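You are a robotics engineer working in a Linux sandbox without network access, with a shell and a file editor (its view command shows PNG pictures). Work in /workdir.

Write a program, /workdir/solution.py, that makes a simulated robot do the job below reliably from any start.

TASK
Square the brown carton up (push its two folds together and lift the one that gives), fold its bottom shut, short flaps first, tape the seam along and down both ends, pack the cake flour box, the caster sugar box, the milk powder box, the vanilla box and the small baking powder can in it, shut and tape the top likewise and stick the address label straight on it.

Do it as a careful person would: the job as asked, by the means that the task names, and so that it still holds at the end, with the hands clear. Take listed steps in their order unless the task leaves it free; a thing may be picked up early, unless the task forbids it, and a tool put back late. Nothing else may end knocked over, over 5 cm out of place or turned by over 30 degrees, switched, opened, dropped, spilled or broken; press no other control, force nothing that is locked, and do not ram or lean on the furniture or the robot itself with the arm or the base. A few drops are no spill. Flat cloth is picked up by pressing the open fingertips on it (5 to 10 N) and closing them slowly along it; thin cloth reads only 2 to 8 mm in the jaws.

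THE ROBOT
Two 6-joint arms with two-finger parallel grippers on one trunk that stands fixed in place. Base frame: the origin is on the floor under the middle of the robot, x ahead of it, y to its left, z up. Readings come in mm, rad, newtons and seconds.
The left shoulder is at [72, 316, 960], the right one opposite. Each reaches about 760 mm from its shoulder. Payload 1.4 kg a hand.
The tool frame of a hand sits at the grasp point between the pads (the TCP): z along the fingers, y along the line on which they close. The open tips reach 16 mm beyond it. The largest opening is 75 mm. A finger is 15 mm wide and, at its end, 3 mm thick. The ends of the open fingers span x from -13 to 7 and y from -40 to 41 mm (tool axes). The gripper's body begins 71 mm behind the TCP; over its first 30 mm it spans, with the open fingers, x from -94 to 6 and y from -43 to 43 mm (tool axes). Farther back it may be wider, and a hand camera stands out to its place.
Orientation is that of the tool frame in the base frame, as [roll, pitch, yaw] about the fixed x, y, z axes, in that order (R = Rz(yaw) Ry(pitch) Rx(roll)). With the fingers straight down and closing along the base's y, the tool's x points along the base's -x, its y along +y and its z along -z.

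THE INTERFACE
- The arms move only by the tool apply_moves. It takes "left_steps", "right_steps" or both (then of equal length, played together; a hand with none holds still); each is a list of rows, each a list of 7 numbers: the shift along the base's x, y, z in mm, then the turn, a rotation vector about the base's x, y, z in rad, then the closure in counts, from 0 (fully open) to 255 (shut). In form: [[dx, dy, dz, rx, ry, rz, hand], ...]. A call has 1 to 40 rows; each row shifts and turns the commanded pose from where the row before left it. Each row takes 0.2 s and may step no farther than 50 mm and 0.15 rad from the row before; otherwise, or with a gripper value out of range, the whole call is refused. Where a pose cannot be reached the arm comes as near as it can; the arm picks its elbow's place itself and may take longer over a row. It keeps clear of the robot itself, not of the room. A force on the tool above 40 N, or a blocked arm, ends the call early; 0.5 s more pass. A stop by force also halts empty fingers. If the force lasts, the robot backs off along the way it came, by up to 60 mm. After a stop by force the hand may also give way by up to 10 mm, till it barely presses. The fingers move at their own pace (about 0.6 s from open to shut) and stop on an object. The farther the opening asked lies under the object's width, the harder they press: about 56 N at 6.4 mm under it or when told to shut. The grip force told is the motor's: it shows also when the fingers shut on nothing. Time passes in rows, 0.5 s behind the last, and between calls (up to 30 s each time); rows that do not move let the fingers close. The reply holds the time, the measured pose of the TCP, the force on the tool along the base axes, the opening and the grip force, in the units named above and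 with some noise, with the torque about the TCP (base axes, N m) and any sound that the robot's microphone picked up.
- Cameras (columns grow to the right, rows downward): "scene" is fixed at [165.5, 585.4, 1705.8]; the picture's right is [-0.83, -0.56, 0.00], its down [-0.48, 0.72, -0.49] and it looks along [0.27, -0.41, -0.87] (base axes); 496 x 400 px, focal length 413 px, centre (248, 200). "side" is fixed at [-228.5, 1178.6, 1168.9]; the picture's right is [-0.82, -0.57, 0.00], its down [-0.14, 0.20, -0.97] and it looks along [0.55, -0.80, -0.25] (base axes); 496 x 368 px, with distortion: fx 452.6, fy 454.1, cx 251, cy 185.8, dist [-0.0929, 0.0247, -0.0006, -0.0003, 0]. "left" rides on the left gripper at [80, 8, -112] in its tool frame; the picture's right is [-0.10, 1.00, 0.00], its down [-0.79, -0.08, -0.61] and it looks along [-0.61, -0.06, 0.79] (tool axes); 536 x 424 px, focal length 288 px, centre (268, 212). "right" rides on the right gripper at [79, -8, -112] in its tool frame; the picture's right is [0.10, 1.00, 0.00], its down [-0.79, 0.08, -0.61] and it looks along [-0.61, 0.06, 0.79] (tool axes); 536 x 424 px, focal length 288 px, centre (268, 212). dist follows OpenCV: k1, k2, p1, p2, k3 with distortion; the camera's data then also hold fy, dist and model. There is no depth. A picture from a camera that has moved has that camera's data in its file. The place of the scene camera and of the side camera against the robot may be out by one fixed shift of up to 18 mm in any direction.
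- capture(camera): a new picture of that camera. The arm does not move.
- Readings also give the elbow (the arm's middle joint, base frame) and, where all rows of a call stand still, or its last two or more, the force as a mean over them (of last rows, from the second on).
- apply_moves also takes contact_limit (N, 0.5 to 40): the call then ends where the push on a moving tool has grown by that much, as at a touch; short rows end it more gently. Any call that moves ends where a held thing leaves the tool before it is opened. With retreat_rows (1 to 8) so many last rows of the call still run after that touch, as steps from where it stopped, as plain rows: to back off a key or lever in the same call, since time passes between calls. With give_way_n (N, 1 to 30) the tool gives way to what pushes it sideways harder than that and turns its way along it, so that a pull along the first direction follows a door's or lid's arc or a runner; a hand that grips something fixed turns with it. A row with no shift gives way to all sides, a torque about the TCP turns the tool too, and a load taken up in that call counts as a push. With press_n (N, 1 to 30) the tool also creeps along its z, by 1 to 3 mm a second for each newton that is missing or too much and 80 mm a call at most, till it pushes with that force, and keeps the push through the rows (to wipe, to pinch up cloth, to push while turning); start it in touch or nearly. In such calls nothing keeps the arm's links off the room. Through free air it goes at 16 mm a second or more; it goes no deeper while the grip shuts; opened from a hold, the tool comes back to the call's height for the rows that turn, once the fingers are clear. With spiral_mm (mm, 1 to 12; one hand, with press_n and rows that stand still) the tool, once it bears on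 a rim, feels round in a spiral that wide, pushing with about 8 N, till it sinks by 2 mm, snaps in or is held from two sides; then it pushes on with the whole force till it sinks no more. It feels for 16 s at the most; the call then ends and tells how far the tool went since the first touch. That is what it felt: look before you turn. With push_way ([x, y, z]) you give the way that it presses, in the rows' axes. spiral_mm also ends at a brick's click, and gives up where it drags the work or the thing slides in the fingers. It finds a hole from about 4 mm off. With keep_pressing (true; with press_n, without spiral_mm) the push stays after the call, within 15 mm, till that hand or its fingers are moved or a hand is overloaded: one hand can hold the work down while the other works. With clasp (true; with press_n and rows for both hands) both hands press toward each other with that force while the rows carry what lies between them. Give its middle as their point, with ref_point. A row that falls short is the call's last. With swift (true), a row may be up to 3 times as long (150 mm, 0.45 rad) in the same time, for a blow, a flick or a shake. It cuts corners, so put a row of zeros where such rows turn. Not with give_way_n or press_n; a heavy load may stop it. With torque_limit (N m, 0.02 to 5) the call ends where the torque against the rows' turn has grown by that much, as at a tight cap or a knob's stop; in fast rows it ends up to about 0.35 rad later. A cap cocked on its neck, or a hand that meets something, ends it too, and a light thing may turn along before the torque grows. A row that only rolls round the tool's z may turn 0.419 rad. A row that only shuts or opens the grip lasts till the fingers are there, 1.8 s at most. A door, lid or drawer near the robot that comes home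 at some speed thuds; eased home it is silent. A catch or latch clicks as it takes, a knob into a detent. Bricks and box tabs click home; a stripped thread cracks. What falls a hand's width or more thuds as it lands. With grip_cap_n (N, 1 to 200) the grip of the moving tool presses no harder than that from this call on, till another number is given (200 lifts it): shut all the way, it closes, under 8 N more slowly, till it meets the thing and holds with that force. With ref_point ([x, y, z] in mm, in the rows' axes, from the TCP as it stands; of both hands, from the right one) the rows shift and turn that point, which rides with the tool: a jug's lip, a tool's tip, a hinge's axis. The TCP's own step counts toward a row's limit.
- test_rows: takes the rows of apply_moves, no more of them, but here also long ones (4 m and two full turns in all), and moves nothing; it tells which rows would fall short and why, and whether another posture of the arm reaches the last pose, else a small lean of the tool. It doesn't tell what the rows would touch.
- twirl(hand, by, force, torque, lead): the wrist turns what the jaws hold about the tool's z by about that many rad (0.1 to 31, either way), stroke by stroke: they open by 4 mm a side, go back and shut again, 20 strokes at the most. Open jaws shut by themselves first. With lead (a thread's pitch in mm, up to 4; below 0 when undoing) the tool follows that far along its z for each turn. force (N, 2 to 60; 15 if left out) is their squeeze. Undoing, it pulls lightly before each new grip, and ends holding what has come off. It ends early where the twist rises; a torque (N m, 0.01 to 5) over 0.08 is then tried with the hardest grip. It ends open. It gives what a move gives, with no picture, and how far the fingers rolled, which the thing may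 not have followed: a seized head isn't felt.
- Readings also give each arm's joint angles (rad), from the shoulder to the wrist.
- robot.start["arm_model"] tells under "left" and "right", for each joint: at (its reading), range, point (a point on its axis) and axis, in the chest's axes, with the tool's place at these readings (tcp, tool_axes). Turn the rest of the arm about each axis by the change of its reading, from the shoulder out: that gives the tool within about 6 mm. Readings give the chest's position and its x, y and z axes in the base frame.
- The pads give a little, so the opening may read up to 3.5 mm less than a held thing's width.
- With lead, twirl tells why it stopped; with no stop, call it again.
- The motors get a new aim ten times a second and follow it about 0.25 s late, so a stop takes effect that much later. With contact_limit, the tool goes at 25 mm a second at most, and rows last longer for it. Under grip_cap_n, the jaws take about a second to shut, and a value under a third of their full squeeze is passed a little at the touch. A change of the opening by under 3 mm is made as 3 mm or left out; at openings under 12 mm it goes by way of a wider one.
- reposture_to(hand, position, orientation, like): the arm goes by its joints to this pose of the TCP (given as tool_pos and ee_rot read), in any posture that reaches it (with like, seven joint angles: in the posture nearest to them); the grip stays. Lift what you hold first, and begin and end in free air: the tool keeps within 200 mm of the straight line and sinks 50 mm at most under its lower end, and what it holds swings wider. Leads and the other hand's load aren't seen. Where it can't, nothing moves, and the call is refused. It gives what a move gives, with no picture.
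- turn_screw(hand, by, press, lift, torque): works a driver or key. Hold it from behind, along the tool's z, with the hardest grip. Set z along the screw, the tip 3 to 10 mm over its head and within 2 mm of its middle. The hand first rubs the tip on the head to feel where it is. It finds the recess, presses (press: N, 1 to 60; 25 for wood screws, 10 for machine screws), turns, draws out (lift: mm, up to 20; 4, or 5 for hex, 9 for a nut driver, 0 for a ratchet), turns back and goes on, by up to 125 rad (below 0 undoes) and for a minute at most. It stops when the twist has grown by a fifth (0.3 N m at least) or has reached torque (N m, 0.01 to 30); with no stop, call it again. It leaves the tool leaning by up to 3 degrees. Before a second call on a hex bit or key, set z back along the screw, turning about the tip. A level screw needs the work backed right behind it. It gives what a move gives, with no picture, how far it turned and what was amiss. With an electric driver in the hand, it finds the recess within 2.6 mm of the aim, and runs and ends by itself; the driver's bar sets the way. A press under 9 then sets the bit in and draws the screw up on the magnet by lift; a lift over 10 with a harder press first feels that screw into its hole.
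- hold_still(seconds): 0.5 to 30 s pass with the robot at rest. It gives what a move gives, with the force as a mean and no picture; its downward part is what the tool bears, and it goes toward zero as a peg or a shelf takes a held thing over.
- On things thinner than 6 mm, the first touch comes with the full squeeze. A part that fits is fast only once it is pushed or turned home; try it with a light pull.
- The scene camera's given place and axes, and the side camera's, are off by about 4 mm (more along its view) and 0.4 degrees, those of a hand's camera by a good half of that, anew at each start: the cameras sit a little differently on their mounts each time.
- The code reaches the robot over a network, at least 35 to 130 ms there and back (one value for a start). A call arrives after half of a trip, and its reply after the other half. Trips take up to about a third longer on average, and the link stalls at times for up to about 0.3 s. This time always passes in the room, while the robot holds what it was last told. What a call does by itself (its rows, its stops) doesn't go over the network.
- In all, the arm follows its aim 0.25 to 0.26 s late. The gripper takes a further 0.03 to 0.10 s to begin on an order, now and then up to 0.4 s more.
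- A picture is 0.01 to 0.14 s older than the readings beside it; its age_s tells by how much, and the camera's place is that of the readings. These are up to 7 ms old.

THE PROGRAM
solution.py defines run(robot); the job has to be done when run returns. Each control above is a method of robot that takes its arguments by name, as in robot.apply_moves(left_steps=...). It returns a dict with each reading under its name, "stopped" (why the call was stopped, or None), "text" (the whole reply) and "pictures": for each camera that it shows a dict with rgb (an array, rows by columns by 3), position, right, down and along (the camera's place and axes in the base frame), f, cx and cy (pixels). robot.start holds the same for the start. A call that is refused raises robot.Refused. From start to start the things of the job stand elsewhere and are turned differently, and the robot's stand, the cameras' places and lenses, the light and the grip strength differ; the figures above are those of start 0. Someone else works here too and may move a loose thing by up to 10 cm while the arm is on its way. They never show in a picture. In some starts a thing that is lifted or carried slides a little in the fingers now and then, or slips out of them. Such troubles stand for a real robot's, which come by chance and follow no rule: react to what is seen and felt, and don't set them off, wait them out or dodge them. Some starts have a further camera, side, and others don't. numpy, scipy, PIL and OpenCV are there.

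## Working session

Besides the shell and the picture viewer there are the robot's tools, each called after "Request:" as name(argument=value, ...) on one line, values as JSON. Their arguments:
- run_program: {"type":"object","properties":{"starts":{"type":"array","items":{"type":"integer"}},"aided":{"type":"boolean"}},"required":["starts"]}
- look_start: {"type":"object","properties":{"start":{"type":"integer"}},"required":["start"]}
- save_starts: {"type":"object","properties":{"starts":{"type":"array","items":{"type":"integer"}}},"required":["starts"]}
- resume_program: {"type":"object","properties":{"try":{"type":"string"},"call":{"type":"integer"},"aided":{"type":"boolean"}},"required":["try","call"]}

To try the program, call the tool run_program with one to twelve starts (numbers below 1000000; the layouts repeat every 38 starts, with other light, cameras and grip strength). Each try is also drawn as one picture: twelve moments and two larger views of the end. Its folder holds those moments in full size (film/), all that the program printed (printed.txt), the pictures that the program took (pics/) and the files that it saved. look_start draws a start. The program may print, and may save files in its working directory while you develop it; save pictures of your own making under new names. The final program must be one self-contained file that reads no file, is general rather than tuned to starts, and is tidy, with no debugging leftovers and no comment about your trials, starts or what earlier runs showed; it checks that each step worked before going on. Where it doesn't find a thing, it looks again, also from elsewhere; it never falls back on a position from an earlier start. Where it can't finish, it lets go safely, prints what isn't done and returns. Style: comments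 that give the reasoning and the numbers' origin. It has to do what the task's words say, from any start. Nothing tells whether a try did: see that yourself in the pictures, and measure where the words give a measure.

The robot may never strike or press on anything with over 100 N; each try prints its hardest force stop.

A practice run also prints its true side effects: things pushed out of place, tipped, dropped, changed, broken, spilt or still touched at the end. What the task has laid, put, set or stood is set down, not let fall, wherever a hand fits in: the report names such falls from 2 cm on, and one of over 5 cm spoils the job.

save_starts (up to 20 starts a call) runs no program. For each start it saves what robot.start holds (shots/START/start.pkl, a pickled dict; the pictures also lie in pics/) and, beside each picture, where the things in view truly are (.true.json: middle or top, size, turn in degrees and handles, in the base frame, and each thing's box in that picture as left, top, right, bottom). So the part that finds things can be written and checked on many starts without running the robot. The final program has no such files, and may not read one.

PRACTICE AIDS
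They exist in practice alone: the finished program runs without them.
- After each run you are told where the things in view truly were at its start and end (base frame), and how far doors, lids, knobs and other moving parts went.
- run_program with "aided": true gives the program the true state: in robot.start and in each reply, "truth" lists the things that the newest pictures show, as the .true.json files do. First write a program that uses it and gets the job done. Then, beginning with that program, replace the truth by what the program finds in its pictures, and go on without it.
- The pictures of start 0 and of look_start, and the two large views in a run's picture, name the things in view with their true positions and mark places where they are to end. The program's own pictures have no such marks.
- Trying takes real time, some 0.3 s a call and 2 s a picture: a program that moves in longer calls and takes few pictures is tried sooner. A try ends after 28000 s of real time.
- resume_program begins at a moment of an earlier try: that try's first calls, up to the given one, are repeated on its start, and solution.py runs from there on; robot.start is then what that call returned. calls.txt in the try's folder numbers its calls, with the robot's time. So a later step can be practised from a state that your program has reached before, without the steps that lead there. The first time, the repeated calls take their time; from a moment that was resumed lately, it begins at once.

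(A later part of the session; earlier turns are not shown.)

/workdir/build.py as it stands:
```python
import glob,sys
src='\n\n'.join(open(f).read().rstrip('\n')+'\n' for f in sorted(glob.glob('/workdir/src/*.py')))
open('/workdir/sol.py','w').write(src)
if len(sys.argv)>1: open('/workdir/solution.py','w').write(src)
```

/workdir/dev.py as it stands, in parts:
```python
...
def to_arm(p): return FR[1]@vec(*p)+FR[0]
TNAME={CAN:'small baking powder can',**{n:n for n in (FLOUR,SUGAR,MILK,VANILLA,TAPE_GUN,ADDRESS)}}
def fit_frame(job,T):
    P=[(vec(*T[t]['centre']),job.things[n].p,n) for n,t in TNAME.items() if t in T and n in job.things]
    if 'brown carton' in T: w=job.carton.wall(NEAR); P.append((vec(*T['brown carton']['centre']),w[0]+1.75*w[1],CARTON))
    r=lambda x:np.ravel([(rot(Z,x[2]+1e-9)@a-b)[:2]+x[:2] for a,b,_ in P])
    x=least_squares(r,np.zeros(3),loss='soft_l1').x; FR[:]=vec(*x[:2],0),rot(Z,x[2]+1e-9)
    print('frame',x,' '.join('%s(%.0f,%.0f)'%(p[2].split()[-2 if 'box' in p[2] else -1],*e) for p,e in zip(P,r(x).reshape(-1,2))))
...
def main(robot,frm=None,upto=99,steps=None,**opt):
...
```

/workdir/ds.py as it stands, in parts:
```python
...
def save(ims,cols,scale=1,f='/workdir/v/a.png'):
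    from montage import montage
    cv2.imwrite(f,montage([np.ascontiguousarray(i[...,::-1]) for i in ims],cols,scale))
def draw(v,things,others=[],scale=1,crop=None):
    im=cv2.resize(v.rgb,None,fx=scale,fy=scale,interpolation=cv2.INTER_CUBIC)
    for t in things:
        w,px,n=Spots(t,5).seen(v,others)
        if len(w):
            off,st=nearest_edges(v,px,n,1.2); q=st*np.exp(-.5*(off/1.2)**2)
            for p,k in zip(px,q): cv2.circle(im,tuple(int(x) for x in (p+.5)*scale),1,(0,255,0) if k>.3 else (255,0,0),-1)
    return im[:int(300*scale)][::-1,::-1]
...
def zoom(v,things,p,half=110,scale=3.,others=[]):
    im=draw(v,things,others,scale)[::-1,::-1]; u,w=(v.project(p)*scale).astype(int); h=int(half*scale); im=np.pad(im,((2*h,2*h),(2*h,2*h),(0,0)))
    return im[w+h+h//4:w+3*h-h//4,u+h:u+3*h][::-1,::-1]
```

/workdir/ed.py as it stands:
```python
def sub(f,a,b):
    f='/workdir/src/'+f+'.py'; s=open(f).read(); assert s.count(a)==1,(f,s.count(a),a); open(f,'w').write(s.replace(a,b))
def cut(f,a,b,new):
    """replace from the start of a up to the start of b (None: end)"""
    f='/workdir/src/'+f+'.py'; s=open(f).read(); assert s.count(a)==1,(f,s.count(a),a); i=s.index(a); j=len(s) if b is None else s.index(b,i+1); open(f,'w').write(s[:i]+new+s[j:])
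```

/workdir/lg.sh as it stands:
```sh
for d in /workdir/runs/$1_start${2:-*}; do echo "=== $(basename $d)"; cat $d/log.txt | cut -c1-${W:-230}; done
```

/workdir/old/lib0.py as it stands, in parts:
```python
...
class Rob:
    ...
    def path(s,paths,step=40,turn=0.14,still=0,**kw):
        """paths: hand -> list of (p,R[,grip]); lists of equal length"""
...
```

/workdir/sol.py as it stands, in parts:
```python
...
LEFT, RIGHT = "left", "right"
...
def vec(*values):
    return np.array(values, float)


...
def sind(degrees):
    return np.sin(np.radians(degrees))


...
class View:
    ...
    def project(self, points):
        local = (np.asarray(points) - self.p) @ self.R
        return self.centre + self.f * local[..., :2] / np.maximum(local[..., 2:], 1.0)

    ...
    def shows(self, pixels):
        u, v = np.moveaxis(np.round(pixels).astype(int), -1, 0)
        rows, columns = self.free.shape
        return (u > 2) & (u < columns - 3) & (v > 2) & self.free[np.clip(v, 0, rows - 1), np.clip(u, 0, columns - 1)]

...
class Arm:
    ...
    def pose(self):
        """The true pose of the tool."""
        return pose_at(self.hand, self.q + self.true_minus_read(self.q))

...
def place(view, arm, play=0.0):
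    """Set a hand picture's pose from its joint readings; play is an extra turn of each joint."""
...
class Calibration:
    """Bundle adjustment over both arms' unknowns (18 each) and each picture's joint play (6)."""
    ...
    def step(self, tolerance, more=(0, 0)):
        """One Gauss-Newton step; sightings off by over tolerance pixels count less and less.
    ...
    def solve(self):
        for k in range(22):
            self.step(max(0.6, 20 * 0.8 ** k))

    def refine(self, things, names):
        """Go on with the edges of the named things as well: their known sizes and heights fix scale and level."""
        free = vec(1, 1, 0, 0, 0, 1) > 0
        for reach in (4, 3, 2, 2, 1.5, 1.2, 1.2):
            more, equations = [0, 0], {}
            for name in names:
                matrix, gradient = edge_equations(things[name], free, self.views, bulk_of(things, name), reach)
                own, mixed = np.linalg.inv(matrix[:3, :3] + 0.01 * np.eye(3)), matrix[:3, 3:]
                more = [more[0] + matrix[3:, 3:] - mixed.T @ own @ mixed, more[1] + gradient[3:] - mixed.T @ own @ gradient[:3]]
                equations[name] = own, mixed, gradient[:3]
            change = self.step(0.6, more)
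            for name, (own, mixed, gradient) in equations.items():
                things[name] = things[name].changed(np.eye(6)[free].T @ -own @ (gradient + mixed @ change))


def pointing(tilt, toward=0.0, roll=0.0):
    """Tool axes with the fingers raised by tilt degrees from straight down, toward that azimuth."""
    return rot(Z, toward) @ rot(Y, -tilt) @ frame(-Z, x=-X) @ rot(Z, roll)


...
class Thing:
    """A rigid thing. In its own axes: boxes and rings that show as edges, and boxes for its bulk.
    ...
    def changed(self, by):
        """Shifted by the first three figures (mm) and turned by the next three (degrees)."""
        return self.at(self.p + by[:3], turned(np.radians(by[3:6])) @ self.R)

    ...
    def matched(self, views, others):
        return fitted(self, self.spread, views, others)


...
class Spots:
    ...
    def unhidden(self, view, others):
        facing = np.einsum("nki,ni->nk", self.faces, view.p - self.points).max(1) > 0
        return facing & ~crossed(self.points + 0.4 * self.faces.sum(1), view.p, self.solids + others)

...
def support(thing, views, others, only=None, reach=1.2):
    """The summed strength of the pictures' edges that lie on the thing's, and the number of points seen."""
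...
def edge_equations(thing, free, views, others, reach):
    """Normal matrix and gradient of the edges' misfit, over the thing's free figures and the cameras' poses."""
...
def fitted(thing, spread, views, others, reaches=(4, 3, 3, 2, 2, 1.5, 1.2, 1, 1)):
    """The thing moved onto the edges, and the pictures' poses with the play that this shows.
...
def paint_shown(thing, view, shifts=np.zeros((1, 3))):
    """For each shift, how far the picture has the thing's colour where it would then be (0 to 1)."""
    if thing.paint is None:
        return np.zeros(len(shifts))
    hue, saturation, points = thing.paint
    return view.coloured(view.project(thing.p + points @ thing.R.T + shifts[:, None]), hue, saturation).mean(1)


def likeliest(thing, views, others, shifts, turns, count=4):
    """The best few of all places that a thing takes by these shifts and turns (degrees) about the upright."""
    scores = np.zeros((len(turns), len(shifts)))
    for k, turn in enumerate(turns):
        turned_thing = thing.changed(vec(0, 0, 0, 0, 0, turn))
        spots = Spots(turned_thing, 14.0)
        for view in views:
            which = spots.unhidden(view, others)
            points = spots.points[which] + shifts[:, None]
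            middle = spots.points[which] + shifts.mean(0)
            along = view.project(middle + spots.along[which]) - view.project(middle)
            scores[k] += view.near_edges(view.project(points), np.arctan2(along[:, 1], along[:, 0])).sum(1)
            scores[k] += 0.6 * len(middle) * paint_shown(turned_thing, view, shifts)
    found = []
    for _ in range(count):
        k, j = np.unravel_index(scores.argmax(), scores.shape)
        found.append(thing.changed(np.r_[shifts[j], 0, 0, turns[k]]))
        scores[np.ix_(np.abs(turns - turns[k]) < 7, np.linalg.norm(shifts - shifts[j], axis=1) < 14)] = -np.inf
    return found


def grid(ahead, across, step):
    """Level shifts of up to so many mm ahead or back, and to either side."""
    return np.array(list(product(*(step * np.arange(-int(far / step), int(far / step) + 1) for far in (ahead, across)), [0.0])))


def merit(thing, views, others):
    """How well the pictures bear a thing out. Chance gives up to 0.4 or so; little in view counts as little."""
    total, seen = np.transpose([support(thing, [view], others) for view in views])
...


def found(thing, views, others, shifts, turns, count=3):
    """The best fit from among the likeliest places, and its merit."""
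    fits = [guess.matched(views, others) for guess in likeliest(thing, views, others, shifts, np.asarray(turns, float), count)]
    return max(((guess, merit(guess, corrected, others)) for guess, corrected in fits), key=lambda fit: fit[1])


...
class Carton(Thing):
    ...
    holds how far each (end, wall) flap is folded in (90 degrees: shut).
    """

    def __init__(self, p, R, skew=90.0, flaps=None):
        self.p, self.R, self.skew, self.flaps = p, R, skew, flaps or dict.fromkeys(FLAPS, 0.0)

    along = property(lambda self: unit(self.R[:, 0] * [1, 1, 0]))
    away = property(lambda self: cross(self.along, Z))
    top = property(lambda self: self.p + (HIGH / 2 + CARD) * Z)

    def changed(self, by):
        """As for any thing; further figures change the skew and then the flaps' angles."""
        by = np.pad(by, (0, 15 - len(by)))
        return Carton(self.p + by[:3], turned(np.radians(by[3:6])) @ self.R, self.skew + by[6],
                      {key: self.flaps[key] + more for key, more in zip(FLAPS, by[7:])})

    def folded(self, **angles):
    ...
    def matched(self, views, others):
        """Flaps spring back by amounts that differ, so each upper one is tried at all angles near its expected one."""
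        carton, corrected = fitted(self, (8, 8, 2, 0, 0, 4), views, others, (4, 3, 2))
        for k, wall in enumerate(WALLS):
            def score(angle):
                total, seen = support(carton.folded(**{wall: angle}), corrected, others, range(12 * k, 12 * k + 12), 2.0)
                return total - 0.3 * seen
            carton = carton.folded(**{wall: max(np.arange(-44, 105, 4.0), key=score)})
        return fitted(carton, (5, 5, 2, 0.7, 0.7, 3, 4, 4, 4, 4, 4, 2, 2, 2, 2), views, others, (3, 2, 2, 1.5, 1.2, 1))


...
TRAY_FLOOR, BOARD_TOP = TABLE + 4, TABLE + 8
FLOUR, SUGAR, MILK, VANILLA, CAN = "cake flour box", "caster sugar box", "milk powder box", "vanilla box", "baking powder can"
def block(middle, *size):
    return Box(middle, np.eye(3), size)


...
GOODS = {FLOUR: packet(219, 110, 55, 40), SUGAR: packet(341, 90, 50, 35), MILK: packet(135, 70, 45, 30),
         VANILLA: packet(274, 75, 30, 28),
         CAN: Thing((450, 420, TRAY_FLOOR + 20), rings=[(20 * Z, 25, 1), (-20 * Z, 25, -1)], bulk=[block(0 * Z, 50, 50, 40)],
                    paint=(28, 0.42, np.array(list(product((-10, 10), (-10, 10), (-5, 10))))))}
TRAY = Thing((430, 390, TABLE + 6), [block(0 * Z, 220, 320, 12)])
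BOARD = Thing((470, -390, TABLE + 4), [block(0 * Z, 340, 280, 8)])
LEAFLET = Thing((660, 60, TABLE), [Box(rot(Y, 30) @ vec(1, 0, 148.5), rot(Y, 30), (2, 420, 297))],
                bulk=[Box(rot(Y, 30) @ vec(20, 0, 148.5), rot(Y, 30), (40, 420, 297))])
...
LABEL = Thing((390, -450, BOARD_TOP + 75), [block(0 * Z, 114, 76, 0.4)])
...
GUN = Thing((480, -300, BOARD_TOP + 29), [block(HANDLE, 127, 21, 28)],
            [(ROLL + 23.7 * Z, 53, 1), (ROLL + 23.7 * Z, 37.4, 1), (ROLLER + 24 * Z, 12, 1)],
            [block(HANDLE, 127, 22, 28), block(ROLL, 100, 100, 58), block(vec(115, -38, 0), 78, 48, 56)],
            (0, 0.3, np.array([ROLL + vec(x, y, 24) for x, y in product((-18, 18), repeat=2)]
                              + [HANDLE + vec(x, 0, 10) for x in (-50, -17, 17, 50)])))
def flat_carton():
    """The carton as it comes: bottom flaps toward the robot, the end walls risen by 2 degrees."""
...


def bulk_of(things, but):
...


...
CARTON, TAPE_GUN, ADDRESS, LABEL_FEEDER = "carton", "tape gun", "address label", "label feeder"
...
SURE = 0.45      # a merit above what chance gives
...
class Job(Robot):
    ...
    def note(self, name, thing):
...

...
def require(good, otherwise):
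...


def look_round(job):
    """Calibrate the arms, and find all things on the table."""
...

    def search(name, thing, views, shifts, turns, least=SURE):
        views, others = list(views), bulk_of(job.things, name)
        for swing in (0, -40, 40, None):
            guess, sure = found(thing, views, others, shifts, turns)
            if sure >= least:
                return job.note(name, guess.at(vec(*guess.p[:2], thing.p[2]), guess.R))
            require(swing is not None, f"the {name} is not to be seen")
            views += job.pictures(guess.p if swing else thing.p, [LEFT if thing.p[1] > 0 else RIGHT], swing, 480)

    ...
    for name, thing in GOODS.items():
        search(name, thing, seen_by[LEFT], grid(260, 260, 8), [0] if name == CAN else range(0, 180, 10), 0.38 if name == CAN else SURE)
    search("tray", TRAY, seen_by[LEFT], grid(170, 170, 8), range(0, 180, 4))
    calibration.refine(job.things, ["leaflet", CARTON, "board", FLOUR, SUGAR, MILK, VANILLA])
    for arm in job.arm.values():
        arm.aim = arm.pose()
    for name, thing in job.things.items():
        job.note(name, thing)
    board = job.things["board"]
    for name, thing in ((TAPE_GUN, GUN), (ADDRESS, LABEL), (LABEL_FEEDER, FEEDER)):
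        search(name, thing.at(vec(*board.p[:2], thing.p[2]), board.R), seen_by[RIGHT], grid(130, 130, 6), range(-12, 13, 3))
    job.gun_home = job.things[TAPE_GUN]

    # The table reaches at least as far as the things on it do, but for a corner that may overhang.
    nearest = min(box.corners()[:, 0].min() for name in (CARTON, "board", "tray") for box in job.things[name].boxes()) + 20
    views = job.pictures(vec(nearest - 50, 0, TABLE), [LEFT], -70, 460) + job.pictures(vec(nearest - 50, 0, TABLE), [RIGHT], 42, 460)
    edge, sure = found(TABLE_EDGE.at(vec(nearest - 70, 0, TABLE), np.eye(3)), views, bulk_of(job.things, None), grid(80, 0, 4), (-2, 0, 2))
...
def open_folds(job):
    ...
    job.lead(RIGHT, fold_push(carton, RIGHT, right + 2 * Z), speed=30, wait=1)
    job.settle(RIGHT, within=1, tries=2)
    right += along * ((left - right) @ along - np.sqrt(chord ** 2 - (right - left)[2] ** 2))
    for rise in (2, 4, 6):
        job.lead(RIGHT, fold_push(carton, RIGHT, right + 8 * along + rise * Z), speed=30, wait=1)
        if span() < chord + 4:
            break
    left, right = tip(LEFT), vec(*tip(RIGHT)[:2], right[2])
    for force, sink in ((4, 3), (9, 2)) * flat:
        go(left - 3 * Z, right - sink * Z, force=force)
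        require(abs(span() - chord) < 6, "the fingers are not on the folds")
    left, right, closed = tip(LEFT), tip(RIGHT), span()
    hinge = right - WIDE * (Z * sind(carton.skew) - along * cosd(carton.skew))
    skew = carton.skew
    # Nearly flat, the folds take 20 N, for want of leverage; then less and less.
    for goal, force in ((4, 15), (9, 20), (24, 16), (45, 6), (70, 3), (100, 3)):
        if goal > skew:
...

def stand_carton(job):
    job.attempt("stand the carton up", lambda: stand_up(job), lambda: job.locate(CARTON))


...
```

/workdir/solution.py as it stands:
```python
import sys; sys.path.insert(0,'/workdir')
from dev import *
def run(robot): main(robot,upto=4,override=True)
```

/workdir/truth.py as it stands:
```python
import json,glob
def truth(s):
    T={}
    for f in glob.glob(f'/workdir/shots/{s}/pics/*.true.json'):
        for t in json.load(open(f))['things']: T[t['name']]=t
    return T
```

```bash
cd /workdir; bash lg.sh 068; for s in 3 10 17; do echo; tail -22 runs/068_start$s/moves.txt | cut -c1-190; done
```

```text
=== 068_start10
frame [-2.4  2.4  0.6] can(0,1) flour(-17,-0) sugar(1,-0) powder(0,0) vanilla(0,0) label(1,-1) carton(-1,-0)
edge 335.22699123722475 views 20 carton (502,-65,746) az91 sk2 1,-2,-6,4
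-- finding the things cpu 35s == ck1 call 34 t79
#49 release_gun:4 gun (591,-356,778) az-65 m0.92/1v 0s 
-- readying the tape gun cpu 1s == ck2 call 50 t107
#62 find_lying:1 carton (483,-47,748) az97 sk1 3,-8,-11,6 m0.63/2v 1s d(4,-1,1) r(-0,2,0.3) sk-1 3,-8,-11,6 BAD
FAILED squaring the carton up TypeError("can't multiply sequence by non-int of type 'numpy.bool'") ['erect_carton:2371', 'attempt:1425', '<lambda>:2371', 'square_up:1573', 'open_folds:1550']
=== 068_start17
frame [-3.5  1.3 -1.6] can(-3,-5) flour(1,0) sugar(1,-0) powder(1,1) vanilla(0,2) label(0,-0) carton(-2,-1)
edge 284.6999155099575 views 20 carton (500,37,746) az87 sk2 2,-3,-8,4
-- finding the things cpu 30s == ck1 call 34 t79
#49 release_gun:4 gun (562,-273,777) az-62 m0.89/1v 0s 
-- readying the tape gun cpu 0s == ck2 call 50 t105
#62 find_lying:1 carton (437,64,746) az99 sk1 1,-5,-8,4 m0.61/2v 1s d(4,1,-1) r(-1,0,0.2) sk-1 1,-5,-8,4
   low open_folds:2 (-38,) 0
FAILED squaring the carton up TypeError("can't multiply sequence by non-int of type 'numpy.bool'") ['erect_carton:2371', 'attempt:1425', '<lambda>:2371', 'square_up:1573', 'open_folds:1550']
=== 068_start3
frame [-1.1 -4.1  0.4] can(-7,2) flour(0,-1) sugar(-0,0) powder(1,1) vanilla(2,2) label(0,-2) carton(-1,-2)
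edge 286.6207183957043 views 20 carton (452,-21,746) az94 sk2 0,-7,-7,3
-- finding the things cpu 34s == ck1 call 34 t80
#49 release_gun:4 gun (560,-309,776) az-66 m0.92/1v 0s 
-- readying the tape gun cpu 0s == ck2 call 50 t108
#62 find_lying:1 carton (448,33,745) az96 sk0 0,-8,-11,5 m0.58/2v 1s d(5,4,-1) r(-0,0,0.4) sk-2 0,?,-11,5 BAD
FAILED squaring the carton up TypeError("can't multiply sequence by non-int of type 'numpy.bool'") ['erect_carton:2371', 'attempt:1425', '<lambda>:2371', 'square_up:1573', 'open_folds:1550']
=== 068_start36
FAILED finding the things Trouble('the vanilla box is not to be seen') ['look_round:1459', 'search:1452', 'require:1437']
frame [-19.6   5.4  -1. ] flour(-1,-1) sugar(0,1) powder(0,-1) carton(0,1)
edge None views 21 carton (406,17,746) az91 sk2 -0,-12,-9,3

16 swing:3  l[377 187 987] e[1 1 1] r[0 0 0] F[ 0 -1  1] w0.0 r[ 376 -185  986] e[-1  1  0] r[0 0 0] F[0 1 2] w0.0
19 swing:3  l[389 227 969] e[0 0 0] r[0 0 0] F[ 2 -2  2] w0.0 r[ 388 -227  969] e[-1  0  0] r[0 0 0] F[2 2 2] w0.0
22 swing:3  l[ 266  520 1033] e[ 0  0 -2] r[0 0 0] F[-2 -3 -3] w0.0 r[ 264 -518 1034] e[-2  1 -1] r[0 0 0] F[-2  3 -3] w0.0
25 swing:3  l[ 337  387 1046] e[-1  1 -1] r[0 0 0] F[3 1 2] w0.0 r[ 338 -384 1046] e[ 0  2 -1] r[0 0 0] F[ 3 -1  2] w0.0
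28 look_round:33  l[310 154 948] e[-3  2 -1] r[1 1 1] F[-1  0  1] w0.0 r[ 338 -471  976] e[0 1 0] r[0 0 0] F[1 0 2] w0.0
31 look_round:33  l[338 472 972] e[-1  1 -4] r[0 1 0] F[ 1  0 -1] w0.0 r[ 311 -153  947] e[-2 -1 -2] r[ 0  1 -1] F[ 0 -1  1] w0.0
35 grip_gun:3  r[ 450 -298  831] e[-2  0 -1] r[0 0 1] F[-4  0  0] w50.0
39 grip_gun:4  r[ 449 -300  792] e[-2 -2  0] r[ 0  0 -1] F[1 1 1] w50.0
42 grip_gun:6  r[ 452 -297  764] e[1 1 2] r[0 0 0] F[0 0 1] w50.0
44 slide_gun:3  r[ 517 -255  763] e[-5  5  1] r[0 1 0] F[-6 -1  0] w21.8
46 release_gun:3  r[ 532 -255  840] e[10  5 -2] r[ 0 -2  0] F[0 0 0] w50.0
47 release_gun:4  r[ 413 -336  998] e[ 1  3 -1] r[ 1  0 -2] F[ 2 -1  2] w0.0
51 arrange_flat:26  l[433  87 792] e[-5  1 -1] r[ 0  1 -1] F[0 0 1] w0.0 r[ 449 -127  793] e[-4  2  0] r[0 1 0] F[0 0 2] w0.0
56 arrange_flat:27  l[438  88 750] e[0 3 0] r[0 0 0] F[-2  0  7] w0.0 r[ 450 -129  751] e[-3  0  1] r[0 1 0] F[-2  0  8] w0.0
57 arrange_flat:28  l[426 142 750] e[ 3 -3  1] r[-1  0  0] F[ 3 -2  3] w0.0 r[445 -72 752] e[ 8 -3  3] r[ 0 -1 -1] F[-2 -4  5] w0.0
58 arrange_flat:29  l[425 143 790] e[ 2 -3 -3] r[-1  0  0] F[-1  0 -2] w0.0 r[443 -68 789] e[ 5  1 -4] r[ 0 -1 -1] F[ 0  0 -2] w0.0
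59 find_lying:1  l[295  80 970] e[ 5 -5  2] r[-1  0  0] F[ 0  1 -3] w0.0 r[348 -79 967] e[ 4  5 -1] r[ 1  0 -1] F[ 0 -1 -2] w0.0
63 open_folds:20  l[391 227 802] e[-3  2 -4] r[0 1 1] F[0 0 2] w0.0 r[ 431 -179  805] e[-3  0 -3] r[-1  1  0] F[0 0 2] w8.1
68 open_folds:21  l[387 219 765] e[1 0 3] r[ 0 -1  0] F[0 0 3] w0.0 r[ 425 -171  767] e[0 1 1] r[0 0 0] F[1 0 3] w8.1
71 open_folds:24  l[381 218 738] e[-5 -1 -2] r[0 1 0] F[-5  3  9] w0.0 r[ 423 -171  742] e[-2  2 -2] r[0 1 0] F[-1 -1  3] w8.1
72 open_folds:26  r[ 424 -171  742] e[-1  1 -2] r[0 0 0] F[0 0 1] w8.1
75 open_folds:30  r[ 423 -145  743] e[ 1 -3 -1] r[0 0 0] F[ 2 -1 -1] w8.1

16 swing:3  l[377 186 985] e[ 1  0 -1] r[0 0 0] F[ 0 -1  2] w0.0 r[ 376 -186  985] e[-1  0  0] r[0 0 0] F[0 0 2] w0.0
19 swing:3  l[389 226 967] e[-1 -1 -2] r[0 0 0] F[ 2 -1  1] w0.0 r[ 389 -227  969] e[0 0 0] r[0 0 0] F[2 2 2] w0.0
22 swing:3  l[ 265  518 1033] e[-1 -1 -1] r[0 0 0] F[-2 -2 -3] w0.0 r[ 265 -517 1035] e[-1  2  0] r[0 0 0] F[-2  3 -4] w0.0
25 swing:3  l[ 337  386 1044] e[ 0  0 -3] r[0 0 0] F[2 1 3] w0.0 r[ 337 -386 1046] e[ 0  0 -1] r[0 0 0] F[ 2 -1  3] w0.0
28 look_round:33  l[370 194 984] e[-2  2 -1] r[1 0 1] F[-4  0 -2] w0.0 r[ 339 -470  977] e[1 1 1] r[0 0 0] F[1 0 1] w0.0
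31 look_round:33  l[336 471 973] e[-2  0 -3] r[ 0  1 -1] F[3 3 1] w0.0 r[ 371 -194  985] e[-1 -1  0] r[ 0  0 -1] F[-5 -1 -3] w0.0
35 grip_gun:3  r[ 499 -358  834] e[-2 -1  3] r[0 0 1] F[-4  0 -1] w49.5
39 grip_gun:4  r[ 501 -356  789] e[ 0  1 -2] r[ 1  1 -1] F[1 0 1] w49.5
42 grip_gun:6  r[ 502 -360  762] e[ 1 -2  0] r[0 0 0] F[1 1 1] w49.5
44 slide_gun:3  r[ 549 -302  762] e[-4 -2  0] r[-1  0  1] F[-7 -1 -1] w21.8
46 release_gun:3  r[ 559 -301  837] e[ 5 -1 -5] r[-1 -1  0] F[ 0 -1 -1] w49.8
47 release_gun:4  r[ 445 -367  997] e[ 2  1 -1] r[ 1  1 -1] F[4 0 2] w0.0
51 arrange_flat:26  l[490  43 793] e[-3  2  1] r[ 0  0 -1] F[-4  1  0] w0.0 r[ 496 -172  793] e[-2  1  1] r[0 0 0] F[0 0 2] w0.0
56 arrange_flat:27  l[491  43 750] e[-2  2  0] r[0 1 1] F[-2  1  7] w0.0 r[ 497 -173  752] e[-1  0  3] r[1 0 0] F[-1  0  7] w0.0
57 arrange_flat:28  l[457  58 751] e[ 7 -6  2] r[-1 -1  1] F[ 4 -2  3] w0.0 r[ 493 -153  753] e[12 -5  4] r[ 0 -2 -1] F[ 4 -2  3] w0.0
58 arrange_flat:29  l[451  61 788] e[ 1 -3 -5] r[0 0 1] F[-1  1 -2] w0.0 r[ 484 -148  787] e[ 2  1 -6] r[0 0 1] F[ 0  0 -2] w0.0
59 find_lying:1  l[334  10 964] e[ 4 -8 -4] r[-1  0  1] F[ 0  0 -2] w0.0 r[ 364 -144  967] e[ 5  3 -1] r[1 0 0] F[4 0 2] w0.0
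63 open_folds:20  l[422 150 800] e[-5  1 -7] r[1 2 1] F[1 0 2] w0.0 r[ 474 -257  807] e[-1 -2 -1] r[-1  0  0] F[ 1 -1  2] w7.9
68 open_folds:21  l[421 143 765] e[2 1 3] r[ 0 -1  0] F[0 0 3] w0.0 r[ 467 -247  767] e[1 0 1] r[1 0 0] F[ 1 -1  2] w7.9
71 open_folds:24  l[414 143 739] e[-6  1 -1] r[0 1 0] F[-6  3  9] w0.0 r[ 467 -246  747] e[2 2 3] r[0 0 0] F[-2  1  2] w7.9
72 open_folds:26  r[ 469 -247  747] e[ 4  1 -1] r[ 0 -1  0] F[ 3  0 -2] w7.9
75 open_folds:30  r[ 460 -218  748] e[-2 -2  0] r[0 1 0] F[ 3 -2 -3] w7.9

16 swing:3  l[378 186 985] e[1 0 0] r[0 0 0] F[ 0 -1  2] w0.0 r[ 376 -185  985] e[ 0  1 -1] r[0 0 0] F[0 1 2] w0.0
19 swing:3  l[389 227 967] e[ 0  0 -2] r[0 0 0] F[ 2 -2  2] w0.0 r[ 389 -227  968] e[0 0 0] r[0 0 0] F[2 2 2] w0.0
22 swing:3  l[ 265  518 1033] e[-1 -2 -2] r[0 0 0] F[-2 -3 -3] w0.0 r[ 265 -518 1033] e[-1  1 -1] r[0 0 0] F[-2  3 -3] w0.0
25 swing:3  l[ 338  387 1046] e[ 0  1 -1] r[0 0 0] F[3 1 3] w0.0 r[ 336 -383 1047] e[-2  2  0] r[0 0 0] F[ 3 -2  3] w0.0
28 look_round:33  l[336 158 948] e[-2  2 -1] r[1 1 1] F[0 1 2] w0.0 r[ 337 -468  975] e[-1  3 -1] r[0 0 0] F[0 2 3] w0.0
31 look_round:33  l[337 470 971] e[-1 -2 -5] r[ 0  1 -1] F[2 1 2] w0.0 r[ 348 -190  983] e[-2 -1 -1] r[-1  0 -1] F[-4 -1 -2] w0.0
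35 grip_gun:3  r[ 438 -243  832] e[-2  1  1] r[0 0 1] F[0 0 2] w50.4
39 grip_gun:4  r[ 437 -245  788] e[-3 -1 -4] r[ 0  0 -1] F[0 1 1] w50.4
42 grip_gun:6  r[ 437 -244  762] e[-3  0  1] r[0 0 0] F[1 1 1] w50.4
44 slide_gun:3  r[ 516 -214  762] e[-3  0  0] r[0 1 1] F[-6 -1 -2] w21.8
46 release_gun:3  r[ 524 -214  840] e[ 6  0 -2] r[ 0 -1  0] F[-1  1 -1] w49.8
47 release_gun:4  r[ 415 -304 1000] e[0 2 1] r[ 0  1 -2] F[3 1 2] w0.0
51 arrange_flat:26  l[497 146 792] e[-2  1  0] r[ 1  0 -1] F[-6  0  0] w0.0 r[487 -72 794] e[-2 -2  1] r[-1  0  1] F[0 0 2] w0.0
56 arrange_flat:27  l[498 144 751] e[-2 -1  1] r[0 0 0] F[1 1 4] w0.0 r[488 -69 751] e[-1  1  2] r[0 0 0] F[ 0 -2  7] w0.0
57 arrange_flat:28  l[404 165 751] e[5 0 1] r[ 0 -1  1] F[4 0 2] w0.0 r[455 -43 754] e[15  2  4] r[ 1 -2 -1] F[5 1 4] w0.0
58 arrange_flat:29  l[399 165 790] e[ 1  0 -2] r[0 0 1] F[ 0  2 -2] w0.0 r[441 -44 787] e[ 1  1 -6] r[0 0 0] F[ 0 -1 -2] w0.0
59 find_lying:1  l[280  99 967] e[ 3 -5 -1] r[-2  0  0] F[ 0  1 -2] w0.0 r[341 -61 965] e[ 3  5 -3] r[ 1  0 -1] F[ 0  0 -3] w0.0
63 open_folds:20  l[371 255 802] e[-5 -1 -4] r[0 1 0] F[0 0 2] w0.0 r[ 437 -147  805] e[-3 -1 -3] r[0 1 0] F[1 1 1] w8.0
68 open_folds:21  l[367 250 762] e[-1  1  1] r[0 0 0] F[0 0 1] w0.0 r[ 430 -137  764] e[-1  2  0] r[1 0 0] F[1 0 3] w8.0
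71 open_folds:24  l[373 250 741] e[5 1 2] r[ 0 -1  0] F[-3  0  2] w0.0 r[ 432 -139  744] e[1 0 2] r[0 0 0] F[-4  0  3] w8.0
72 open_folds:26  r[ 432 -139  745] e[ 1  0 -1] r[0 1 0] F[-1  1 -2] w8.0
75 open_folds:30  r[ 423 -110  745] e[-3 -2 -2] r[ 0  0 -1] F[ 1 -2  0] w8.0
```

```bash
cd /workdir; cat > rec.py <<'E'
from ds import *
import dev
def load(run,s,kind,n=None):
    fs=sorted(glob.glob(f'/workdir/runs/{run}_start{s}/{kind}_*.pkl'))
    if n is not None: fs=[f for f in fs if int(f[-8:-4])==n]
    o=[]
    for f in fs:
        r=pickle.load(open(f,'rb')); r['n']=int(f[-8:-4]); r['tag']=f'{run}/{s}/{r["n"]}'; o.append(r)
    return o
def pic(v,things,others=[],scale=1): return np.ascontiguousarray(draw(v,things,others,scale))
E
cat > t1.py <<'E'
from rec import *
r=load('068',36,'survey')[0]; V=[v for v in r['views'] if v.hand==LEFT]
save([pic(v,list(r['things'].values())) for v in V],3)
E
OPENBLAS_NUM_THREADS=1 python3 t1.py
```

```text
(no output)
```

View /workdir/v/a.png

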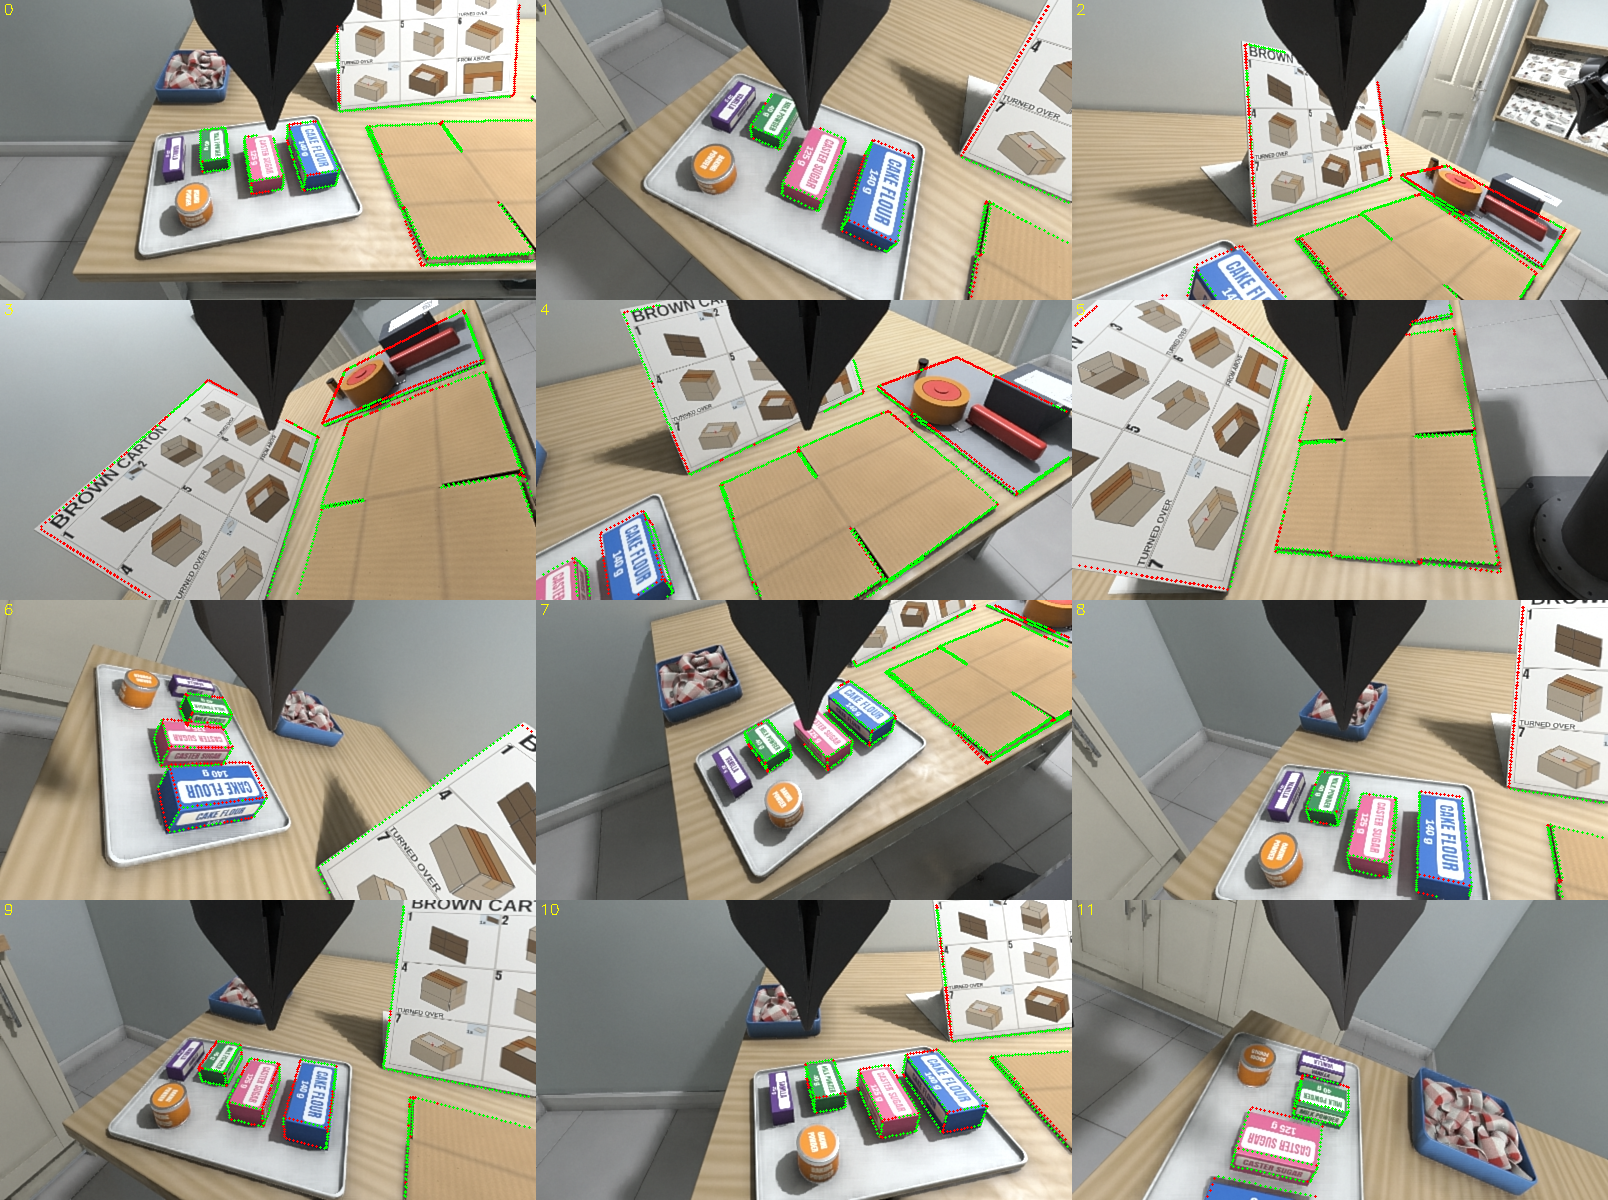

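```bash
cd /workdir; cat > t1.py <<'E'
from rec import *
for s,n in ((36,VANILLA),(10,FLOUR),(3,CAN),(17,CAN)):
    r=load('068',s,'survey')[0]; V=[v for v in r['views'][:18] if v.hand==LEFT]; dev.FR[:]=r['frame']; T=TT.truth(s); t=T[dev.TNAME[n]]
    g=GOODS[n].at(dev.to_arm(t['centre']),rot(Z,t['yaw'])); O=bulk_of(r['things'],n)
    f,C=g.matched(V,O); print(s,n,f.p-g.p,merit(f,C,O),[round(float(paint_shown(f,v)[0]),2) for v in C],[np.round(np.divide(*support(f,[v],O)),2) for v in C if support(f,[v],O)[1]])
    for l in likeliest(GOODS[n],V,O,grid(260,260,8),np.arange(0,180,10.) if n!=CAN else vec(0),4):
        f,C=l.matched(V,O); print('   ',l.p-g.p,f.p-g.p,round(merit(f,C,O),2))
    hue,sat,pts=g.paint
    for v in V[:3]:
        px=np.int32(v.project(g.p+pts@g.R.T)); ok=v.shows(px); print(cv2.cvtColor(v.rgb[px[ok,1],px[ok,0]][None].astype(np.float32)/255,cv2.COLOR_RGB2HSV)[0].T.round(2).tolist() if ok.any() else '') if n==VANILLA else 0
E
OPENBLAS_NUM_THREADS=1 python3 t1.py 2>&1 | cut -c1-400
```

```text
36 vanilla box [ 0.8  1.9 -3.3] 0.78765055842121 [0.58, 0.67, 0.0, 0.0, 0.0, 0.0, 0.41, 0.57, 0.62] [np.float64(0.71), np.float64(0.71), np.float64(0.73), np.float64(0.75), np.float64(0.71)]
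    [ 188.9 -391.5    0. ] [ 188.9 -391.5    0. ] 0.0
    [ 20.9 -23.5   0. ] [ 30.3 -17.5  -1.2] 0.31
    [ 12.9 -23.5   0. ] [ 24.9 -18.7  -1.1] 0.3
    [  4.9 -23.5   0. ] [  1.  -22.4  -0.4] 0.28
[[261.25, 250.0, 265.6000061035156, 265.260009765625, 266.04998779296875, 263.5299987792969, 265.6000061035156, 264.8800048828125], [0.3400000035762787, 0.10000000149011612, 0.49000000953674316, 0.2800000011920929, 0.47999998927116394, 0.3700000047683716, 0.47999998927116394, 0.2800000011920929], [0.5600000023841858, 0.7400000095367432, 0.6000000238418579, 0.5299999713897705, 0.6200000047683716, 0
[[259.2900085449219, 257.1400146484375, 263.44000244140625, 265.1199951171875, 264.510009765625, 264.7099914550781, 265.8299865722656, 264.8299865722656], [0.1899999976158142, 0.1899999976158142, 0.4699999988079071, 0.3700000047683716, 0.5, 0.4099999964237213, 0.5, 0.4099999964237213], [0.5899999737739563, 0.5899999737739563, 0.5299999713897705, 0.46000000834465027, 0.5600000023841858, 0.490000009

10 cake flour box [ 3.9  0.  -5.2] 0.8324010435614863 [0.53, 0.66, 0.56, 0.0, 0.64, 0.27, 0.61, -0.0, 0.63] [np.float64(0.71), np.float64(0.81), np.float64(0.75), np.float64(0.76), np.float64(0.83), np.float64(0.76), np.float64(0.86), np.float64(0.81)]
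    [-6.6 -0.8  0. ] [-0.   0.1 -5.6] 0.78
    [ 1.4 -0.8  0. ] [ 4.  -0.  -5.3] 0.83
    [ 1.4 -0.8  0. ] [ 3.5  0.2 -5.4] 0.83
    [-38.6  -0.8   0. ] [-39.3  -2.4   0.5] 0.59
3 baking powder can [-1.2 -1.4 -1.4] 0.6329110298786361 [0.45, 0.57, 0.0, 0.0, 0.0, 0.0, 0.57, 0.43, 0.55] [np.float64(0.6), np.float64(0.65), np.float64(0.49), np.float64(0.55), np.float64(0.63)]
    [-0.6 -2.   0. ] [-1.1 -1.4 -1.4] 0.61
    [ -8.6 -18.    0. ] [-10.5 -15.3  -0.7] 0.5
    [ 7.4 14.   0. ] [12.1 11.9 -2.7] 0.48
    [-16.6  -2.    0. ] [-18.8  -1.2   1.7] 0.37
17 baking powder can [-0.2 -1.  -4.1] 0.5812564122687877 [0.42, 0.42, 0.0, 0.0, 0.0, 0.0, 0.53, 0.36, 0.35] [np.float64(0.62), np.float64(0.61), np.float64(0.53), np.float64(0.58), np.float64(0.66)]
    [ 2.3 -0.9  0. ] [ 5.9  0.7 -2.2] 0.5
    [-13.7  -8.9   0. ] [-11.3 -11.1  -2.1] 0.43
    [ 290.3 -344.9    0. ] [ 295.1 -360.2    0.6] 0.27
    [10.3 15.1  0. ] [10.4 14.8 -3. ] 0.42
```

```bash
cd /workdir; python3 - <<'E'
from ed import *
sub('c_sight','def likeliest(thing, views, others, shifts, turns, count=4):','def likeliest(thing, views, shifts, turns, count):')
sub('c_sight','which = spots.unhidden(view, others)\n            points','which = spots.unhidden(view, [])\n            points')
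sub('c_sight','likeliest(thing, views, others, shifts, np','likeliest(thing, views, shifts, np')
cut('c_calib','    def refine(','def pointing','''    def refine(self, things, heights):
        """Go on with the edges of some things as well: their known sizes and heights (to 0.5 mm) fix scale and level."""
        free = vec(1, 1, 1, 0, 0, 1) > 0
        for reach in (2, 2, 2, 1.5, 1.2, 1.2):
            more, equations = [0, 0], {}
            for name, height in heights.items():
                matrix, gradient = edge_equations(things[name], free, self.views, bulk_of(things, name), reach)
                gradient[2] += 4 * (things[name].p[2] - height)
                own, mixed = np.linalg.inv(matrix[:4, :4] + np.diag((0.01, 0.01, 4, 0.01))), matrix[:4, 4:]
                more = [more[0] + matrix[4:, 4:] - mixed.T @ own @ mixed, more[1] + gradient[4:] - mixed.T @ own @ gradient[:4]]
                equations[name] = own, mixed, gradient[:4]
            change = self.step(0.6, more)
            for name, (own, mixed, gradient) in equations.items():
                things[name] = things[name].changed(np.eye(6)[free].T @ -own @ (gradient + mixed @ change))


''')
cut('g_job','    def search(name','    board = job.things["board"]','''    heights = {}

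    def search(name, thing, views, shifts, turns, least=SURE):
        views, others, heights[name] = list(views), bulk_of(job.things, name), thing.p[2]
        for swing in (0, -40, 40, None):
            guess, sure = found(thing, views, others, shifts, turns)
            if sure >= least:
                return job.note(name, guess)
            require(swing is not None, f"the {name} is not to be seen")
            views += job.pictures(guess.p if swing else thing.p, [LEFT if thing.p[1] > 0 else RIGHT], swing, 480)

    search("leaflet", LEAFLET, middle, grid(160, 180, 8), range(-27, 28, 3))
    search(CARTON, flat_carton(), middle, grid(160, 200, 8), range(-36, 37, 3))
    search("board", BOARD, seen_by[RIGHT], grid(130, 130, 8), range(-24, 25, 3), 0.38)
    for name in (FLOUR, SUGAR, MILK, VANILLA):
        search(name, GOODS[name], seen_by[LEFT], grid(260, 260, 8), range(0, 180, 10))
    calibration.refine(job.things, heights)
    for arm in job.arm.values():
        arm.aim = arm.pose()
    for name, thing in job.things.items():
        job.note(name, thing)
    search(CAN, GOODS[CAN], seen_by[LEFT], grid(260, 260, 4), [0], 0.38)
    search("tray", TRAY, seen_by[LEFT], grid(170, 170, 8), range(0, 180, 4))
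''')
sub('d_carton','''        carton, corrected = fitted(self, (8''','''        if not self.stands:
            return fitted(self, (10, 10, 2 + 4 * abs(sind(2 * self.skew)), 0, 0, 6, 0.1 * (self.skew - 2)), views, others)
        carton, corrected = fitted(self, (8''')
sub('d_carton','''    top = property''','''    stands = property(lambda self: abs(self.R[2, 2]) > 0.5)
    top = property''')
sub('h_erect','for force, sink in ((4, 3), (9, 2)) * flat:','for force, sink in ((4, 3), (9, 2)) if flat else ():')
E
python3 build.py; cat > t1.py <<'E'
# replay look_round on saved survey views
from rec import *
import sol,io,contextlib
class L:
    def __init__(s,n): s.start=pickle.load(open(f'/workdir/shots/{n%38}/start.pkl','rb'))
def redo(run,s):
    V=load(run,s,'survey')[0]['views']; j=Job(L(s)); extra=[]
    def sv(job): c=Calibration(job.arm,V[:18]); c.solve(); return c
    sol.survey=sv
    def pictures(target,hands,swing,far):
        if far==480: extra.append(np.int32(target))
        o=[copy(v) for v in V[18:] if v.hand in hands]
        for v in o: place(v,j.arm[v.hand])
        return o
    j.pictures=pictures; t=time.time(); dev.MER.clear()
    try: look_round(j)
    except Trouble as e: print(e)
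    T=TT.truth(s%38)
    for v in V: T.update(v.truth)
    print(s,'%.0fs'%(time.time()-t),extra,j.table_edge,'z',*['%.1f'%(j.things[n].p[2]-k.p[2]) for n,k in {**GOODS,TAPE_GUN:GUN,ADDRESS:LABEL,'board':BOARD,CARTON:flat_carton()}.items() if n in j.things],end=' '); dev.fit_frame(j,T)
    return j
if __name__=='__main__':
  for s in eval(sys.argv[2]): redo(sys.argv[1],s)
E
sed -i "s/TNAME={CAN:'small baking powder can',/TNAME={CAN:'small baking powder can',TAPE_GUN:'red tape gun',/; s/(FLOUR,SUGAR,MILK,VANILLA,TAPE_GUN,ADDRESS)/(FLOUR,SUGAR,MILK,VANILLA,ADDRESS)/" dev.py; cp t1.py resurvey.py; export OPENBLAS_NUM_THREADS=1; python3 resurvey.py 068 [36,3] & python3 resurvey.py 068 [10,17]; wait
```

```text
10 36s [] 336.971610664115 z -1.2 -0.6 -0.0 0.3 -4.4 1.6 4.4 -1.5 0.1 frame [0.5 2.4 0.5] can(-2,2) gun(-2,-0) flour(0,-0) sugar(-0,-0) powder(0,0) vanilla(1,0) label(2,-1) carton(0,0)
17 29s [] 286.2352380211421 z -0.6 -0.7 -0.1 -0.4 -2.6 1.1 4.4 -1.0 -0.3 frame [-0.6  1.9 -1.5] can(-1,-4) gun(-2,-1) flour(0,1) sugar(0,0) powder(1,1) vanilla(0,2) label(1,-0) carton(-0,-1)
36 35s [] 269.4752038567649 z -0.8 -0.3 -0.1 -0.3 -4.8 2.3 3.6 -1.8 0.5 frame [-18.2   1.2  -0.7] can(-1,-5) gun(-1,1) flour(0,0) sugar(1,0) powder(-0,-0) vanilla(-0,-0) label(0,1) carton(1,-0)
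3 34s [] 287.8798426270132 z -0.6 -0.7 -0.5 -0.5 -2.9 -1.7 -0.2 0.8 -0.7 frame [ 1.4 -1.9  0.3] can(-4,-3) gun(-2,-1) flour(0,0) sugar(0,1) powder(0,1) vanilla(1,1) label(1,-2) carton(0,-0)
```

```bash
cd /workdir; cat > t1.py <<'E'
from rec import *
ims=[]
for s in (17,3):
    r=load('068',s,'survey')[0]; V=[v for v in r['views'][:18] if v.hand==LEFT]; dev.FR[:]=r['frame']; t=TT.truth(s)[dev.TNAME[CAN]]
    g=GOODS[CAN].at(dev.to_arm(t['centre']),np.eye(3)); O=bulk_of(r['things'],CAN)
    f,C=fitted(g,(2,2,.5,0,0,0),V,O)
    ims+=[zoom(C[i],[f],f.p,36,5.) for i in (0,1,6,8)]
save(ims,4)
E
OPENBLAS_NUM_THREADS=1 python3 t1.py
```

```text
(no output)
```

View /workdir/v/a.png

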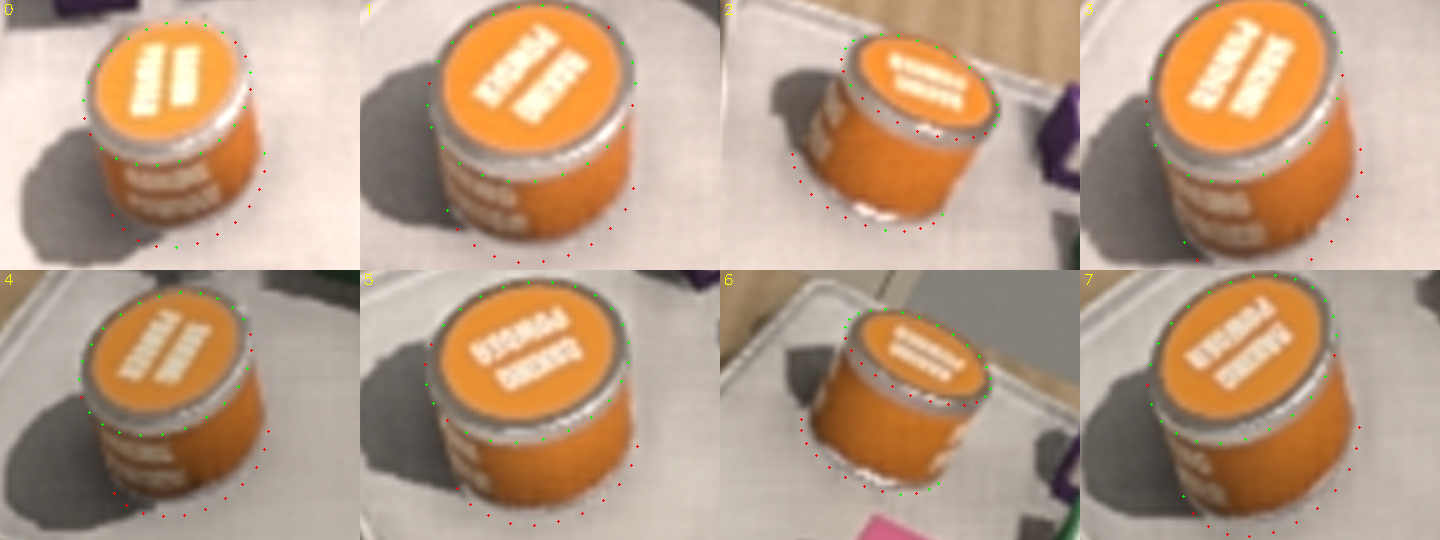

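```bash
cd /workdir; cat > t1.py <<'E'
from rec import *
f=lambda a,b,c,d,e:((),[(20*Z,a,1),(b*Z,c,-1),(d*Z,e,-1)])
ims=[]
for s in (17,3,10):
    r=load('068',s,'survey')[0]; V=[v for v in r['views'][:18] if v.hand==LEFT]; dev.FR[:]=r['frame']; t=TT.truth(s)[dev.TNAME[CAN]]
    g=Par(f,(21.5,14.5,24.6,-16,24.6),dev.to_arm(t['centre']),np.eye(3)); O=bulk_of(r['things'],CAN)
    h,C=fitted(g,(2,2,.5,0,0,0,.3,2,.3,2,.3),V,O,(2,2,1.5,1,1)); print(h.dims,h.p-g.p,merit(h,C,O))
    ims+=[zoom(C[i],[h],h.p,36,5.) for i in (0,1,6,8)]
save(ims,4)
E
OPENBLAS_NUM_THREADS=1 python3 t1.py
```

```text
[ 20.3  13.1  24.6 -16.   24.6] [ 0.9 -0.3 -0.2] 0.6815315352469727
[ 20.8  12.8  24.6 -16.   24.6] [ 0.9  0.1 -0.1] 0.6649282158651023
[ 20.3  13.3  24.5 -16.   24.6] [ 1.  -0.8 -0. ] 0.7040877213982771
```

```bash
cd /workdir; python3 - <<'E'
from ed import *
sub('e_things','''         CAN: Thing((450, 420, TRAY_FLOOR + 20), rings=[(20 * Z, 25, 1), (-20 * Z, 25, -1)], bulk=[block(0 * Z, 50, 50, 40)],
                    paint=(28, 0.42, np.array(list(product((-10, 10), (-10, 10), (-5, 10))))))}''','''         # Of the can, the borders of the orange on its lid and side show best.
         CAN: Thing((450, 420, TRAY_FLOOR + 20), (), [(20 * Z, 20.5, 1), (13 * Z, 24.6, -1), (-16 * Z, 24.6, -1)],
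                    [block(0 * Z, 50, 50, 40)], (28, 0.42, np.array(list(product((-10, 10), (-10, 10), (-5, 10))))))}''')
sub('g_job','grid(260, 260, 4), [0], 0.38)','grid(260, 260, 4), [0])')
E
python3 build.py; cat > solution.py <<'E'
import sys; sys.path.insert(0,'/workdir')
from dev import *
def run(robot): main(robot,upto=7,override=True)
E
```

```text
(no output)
```

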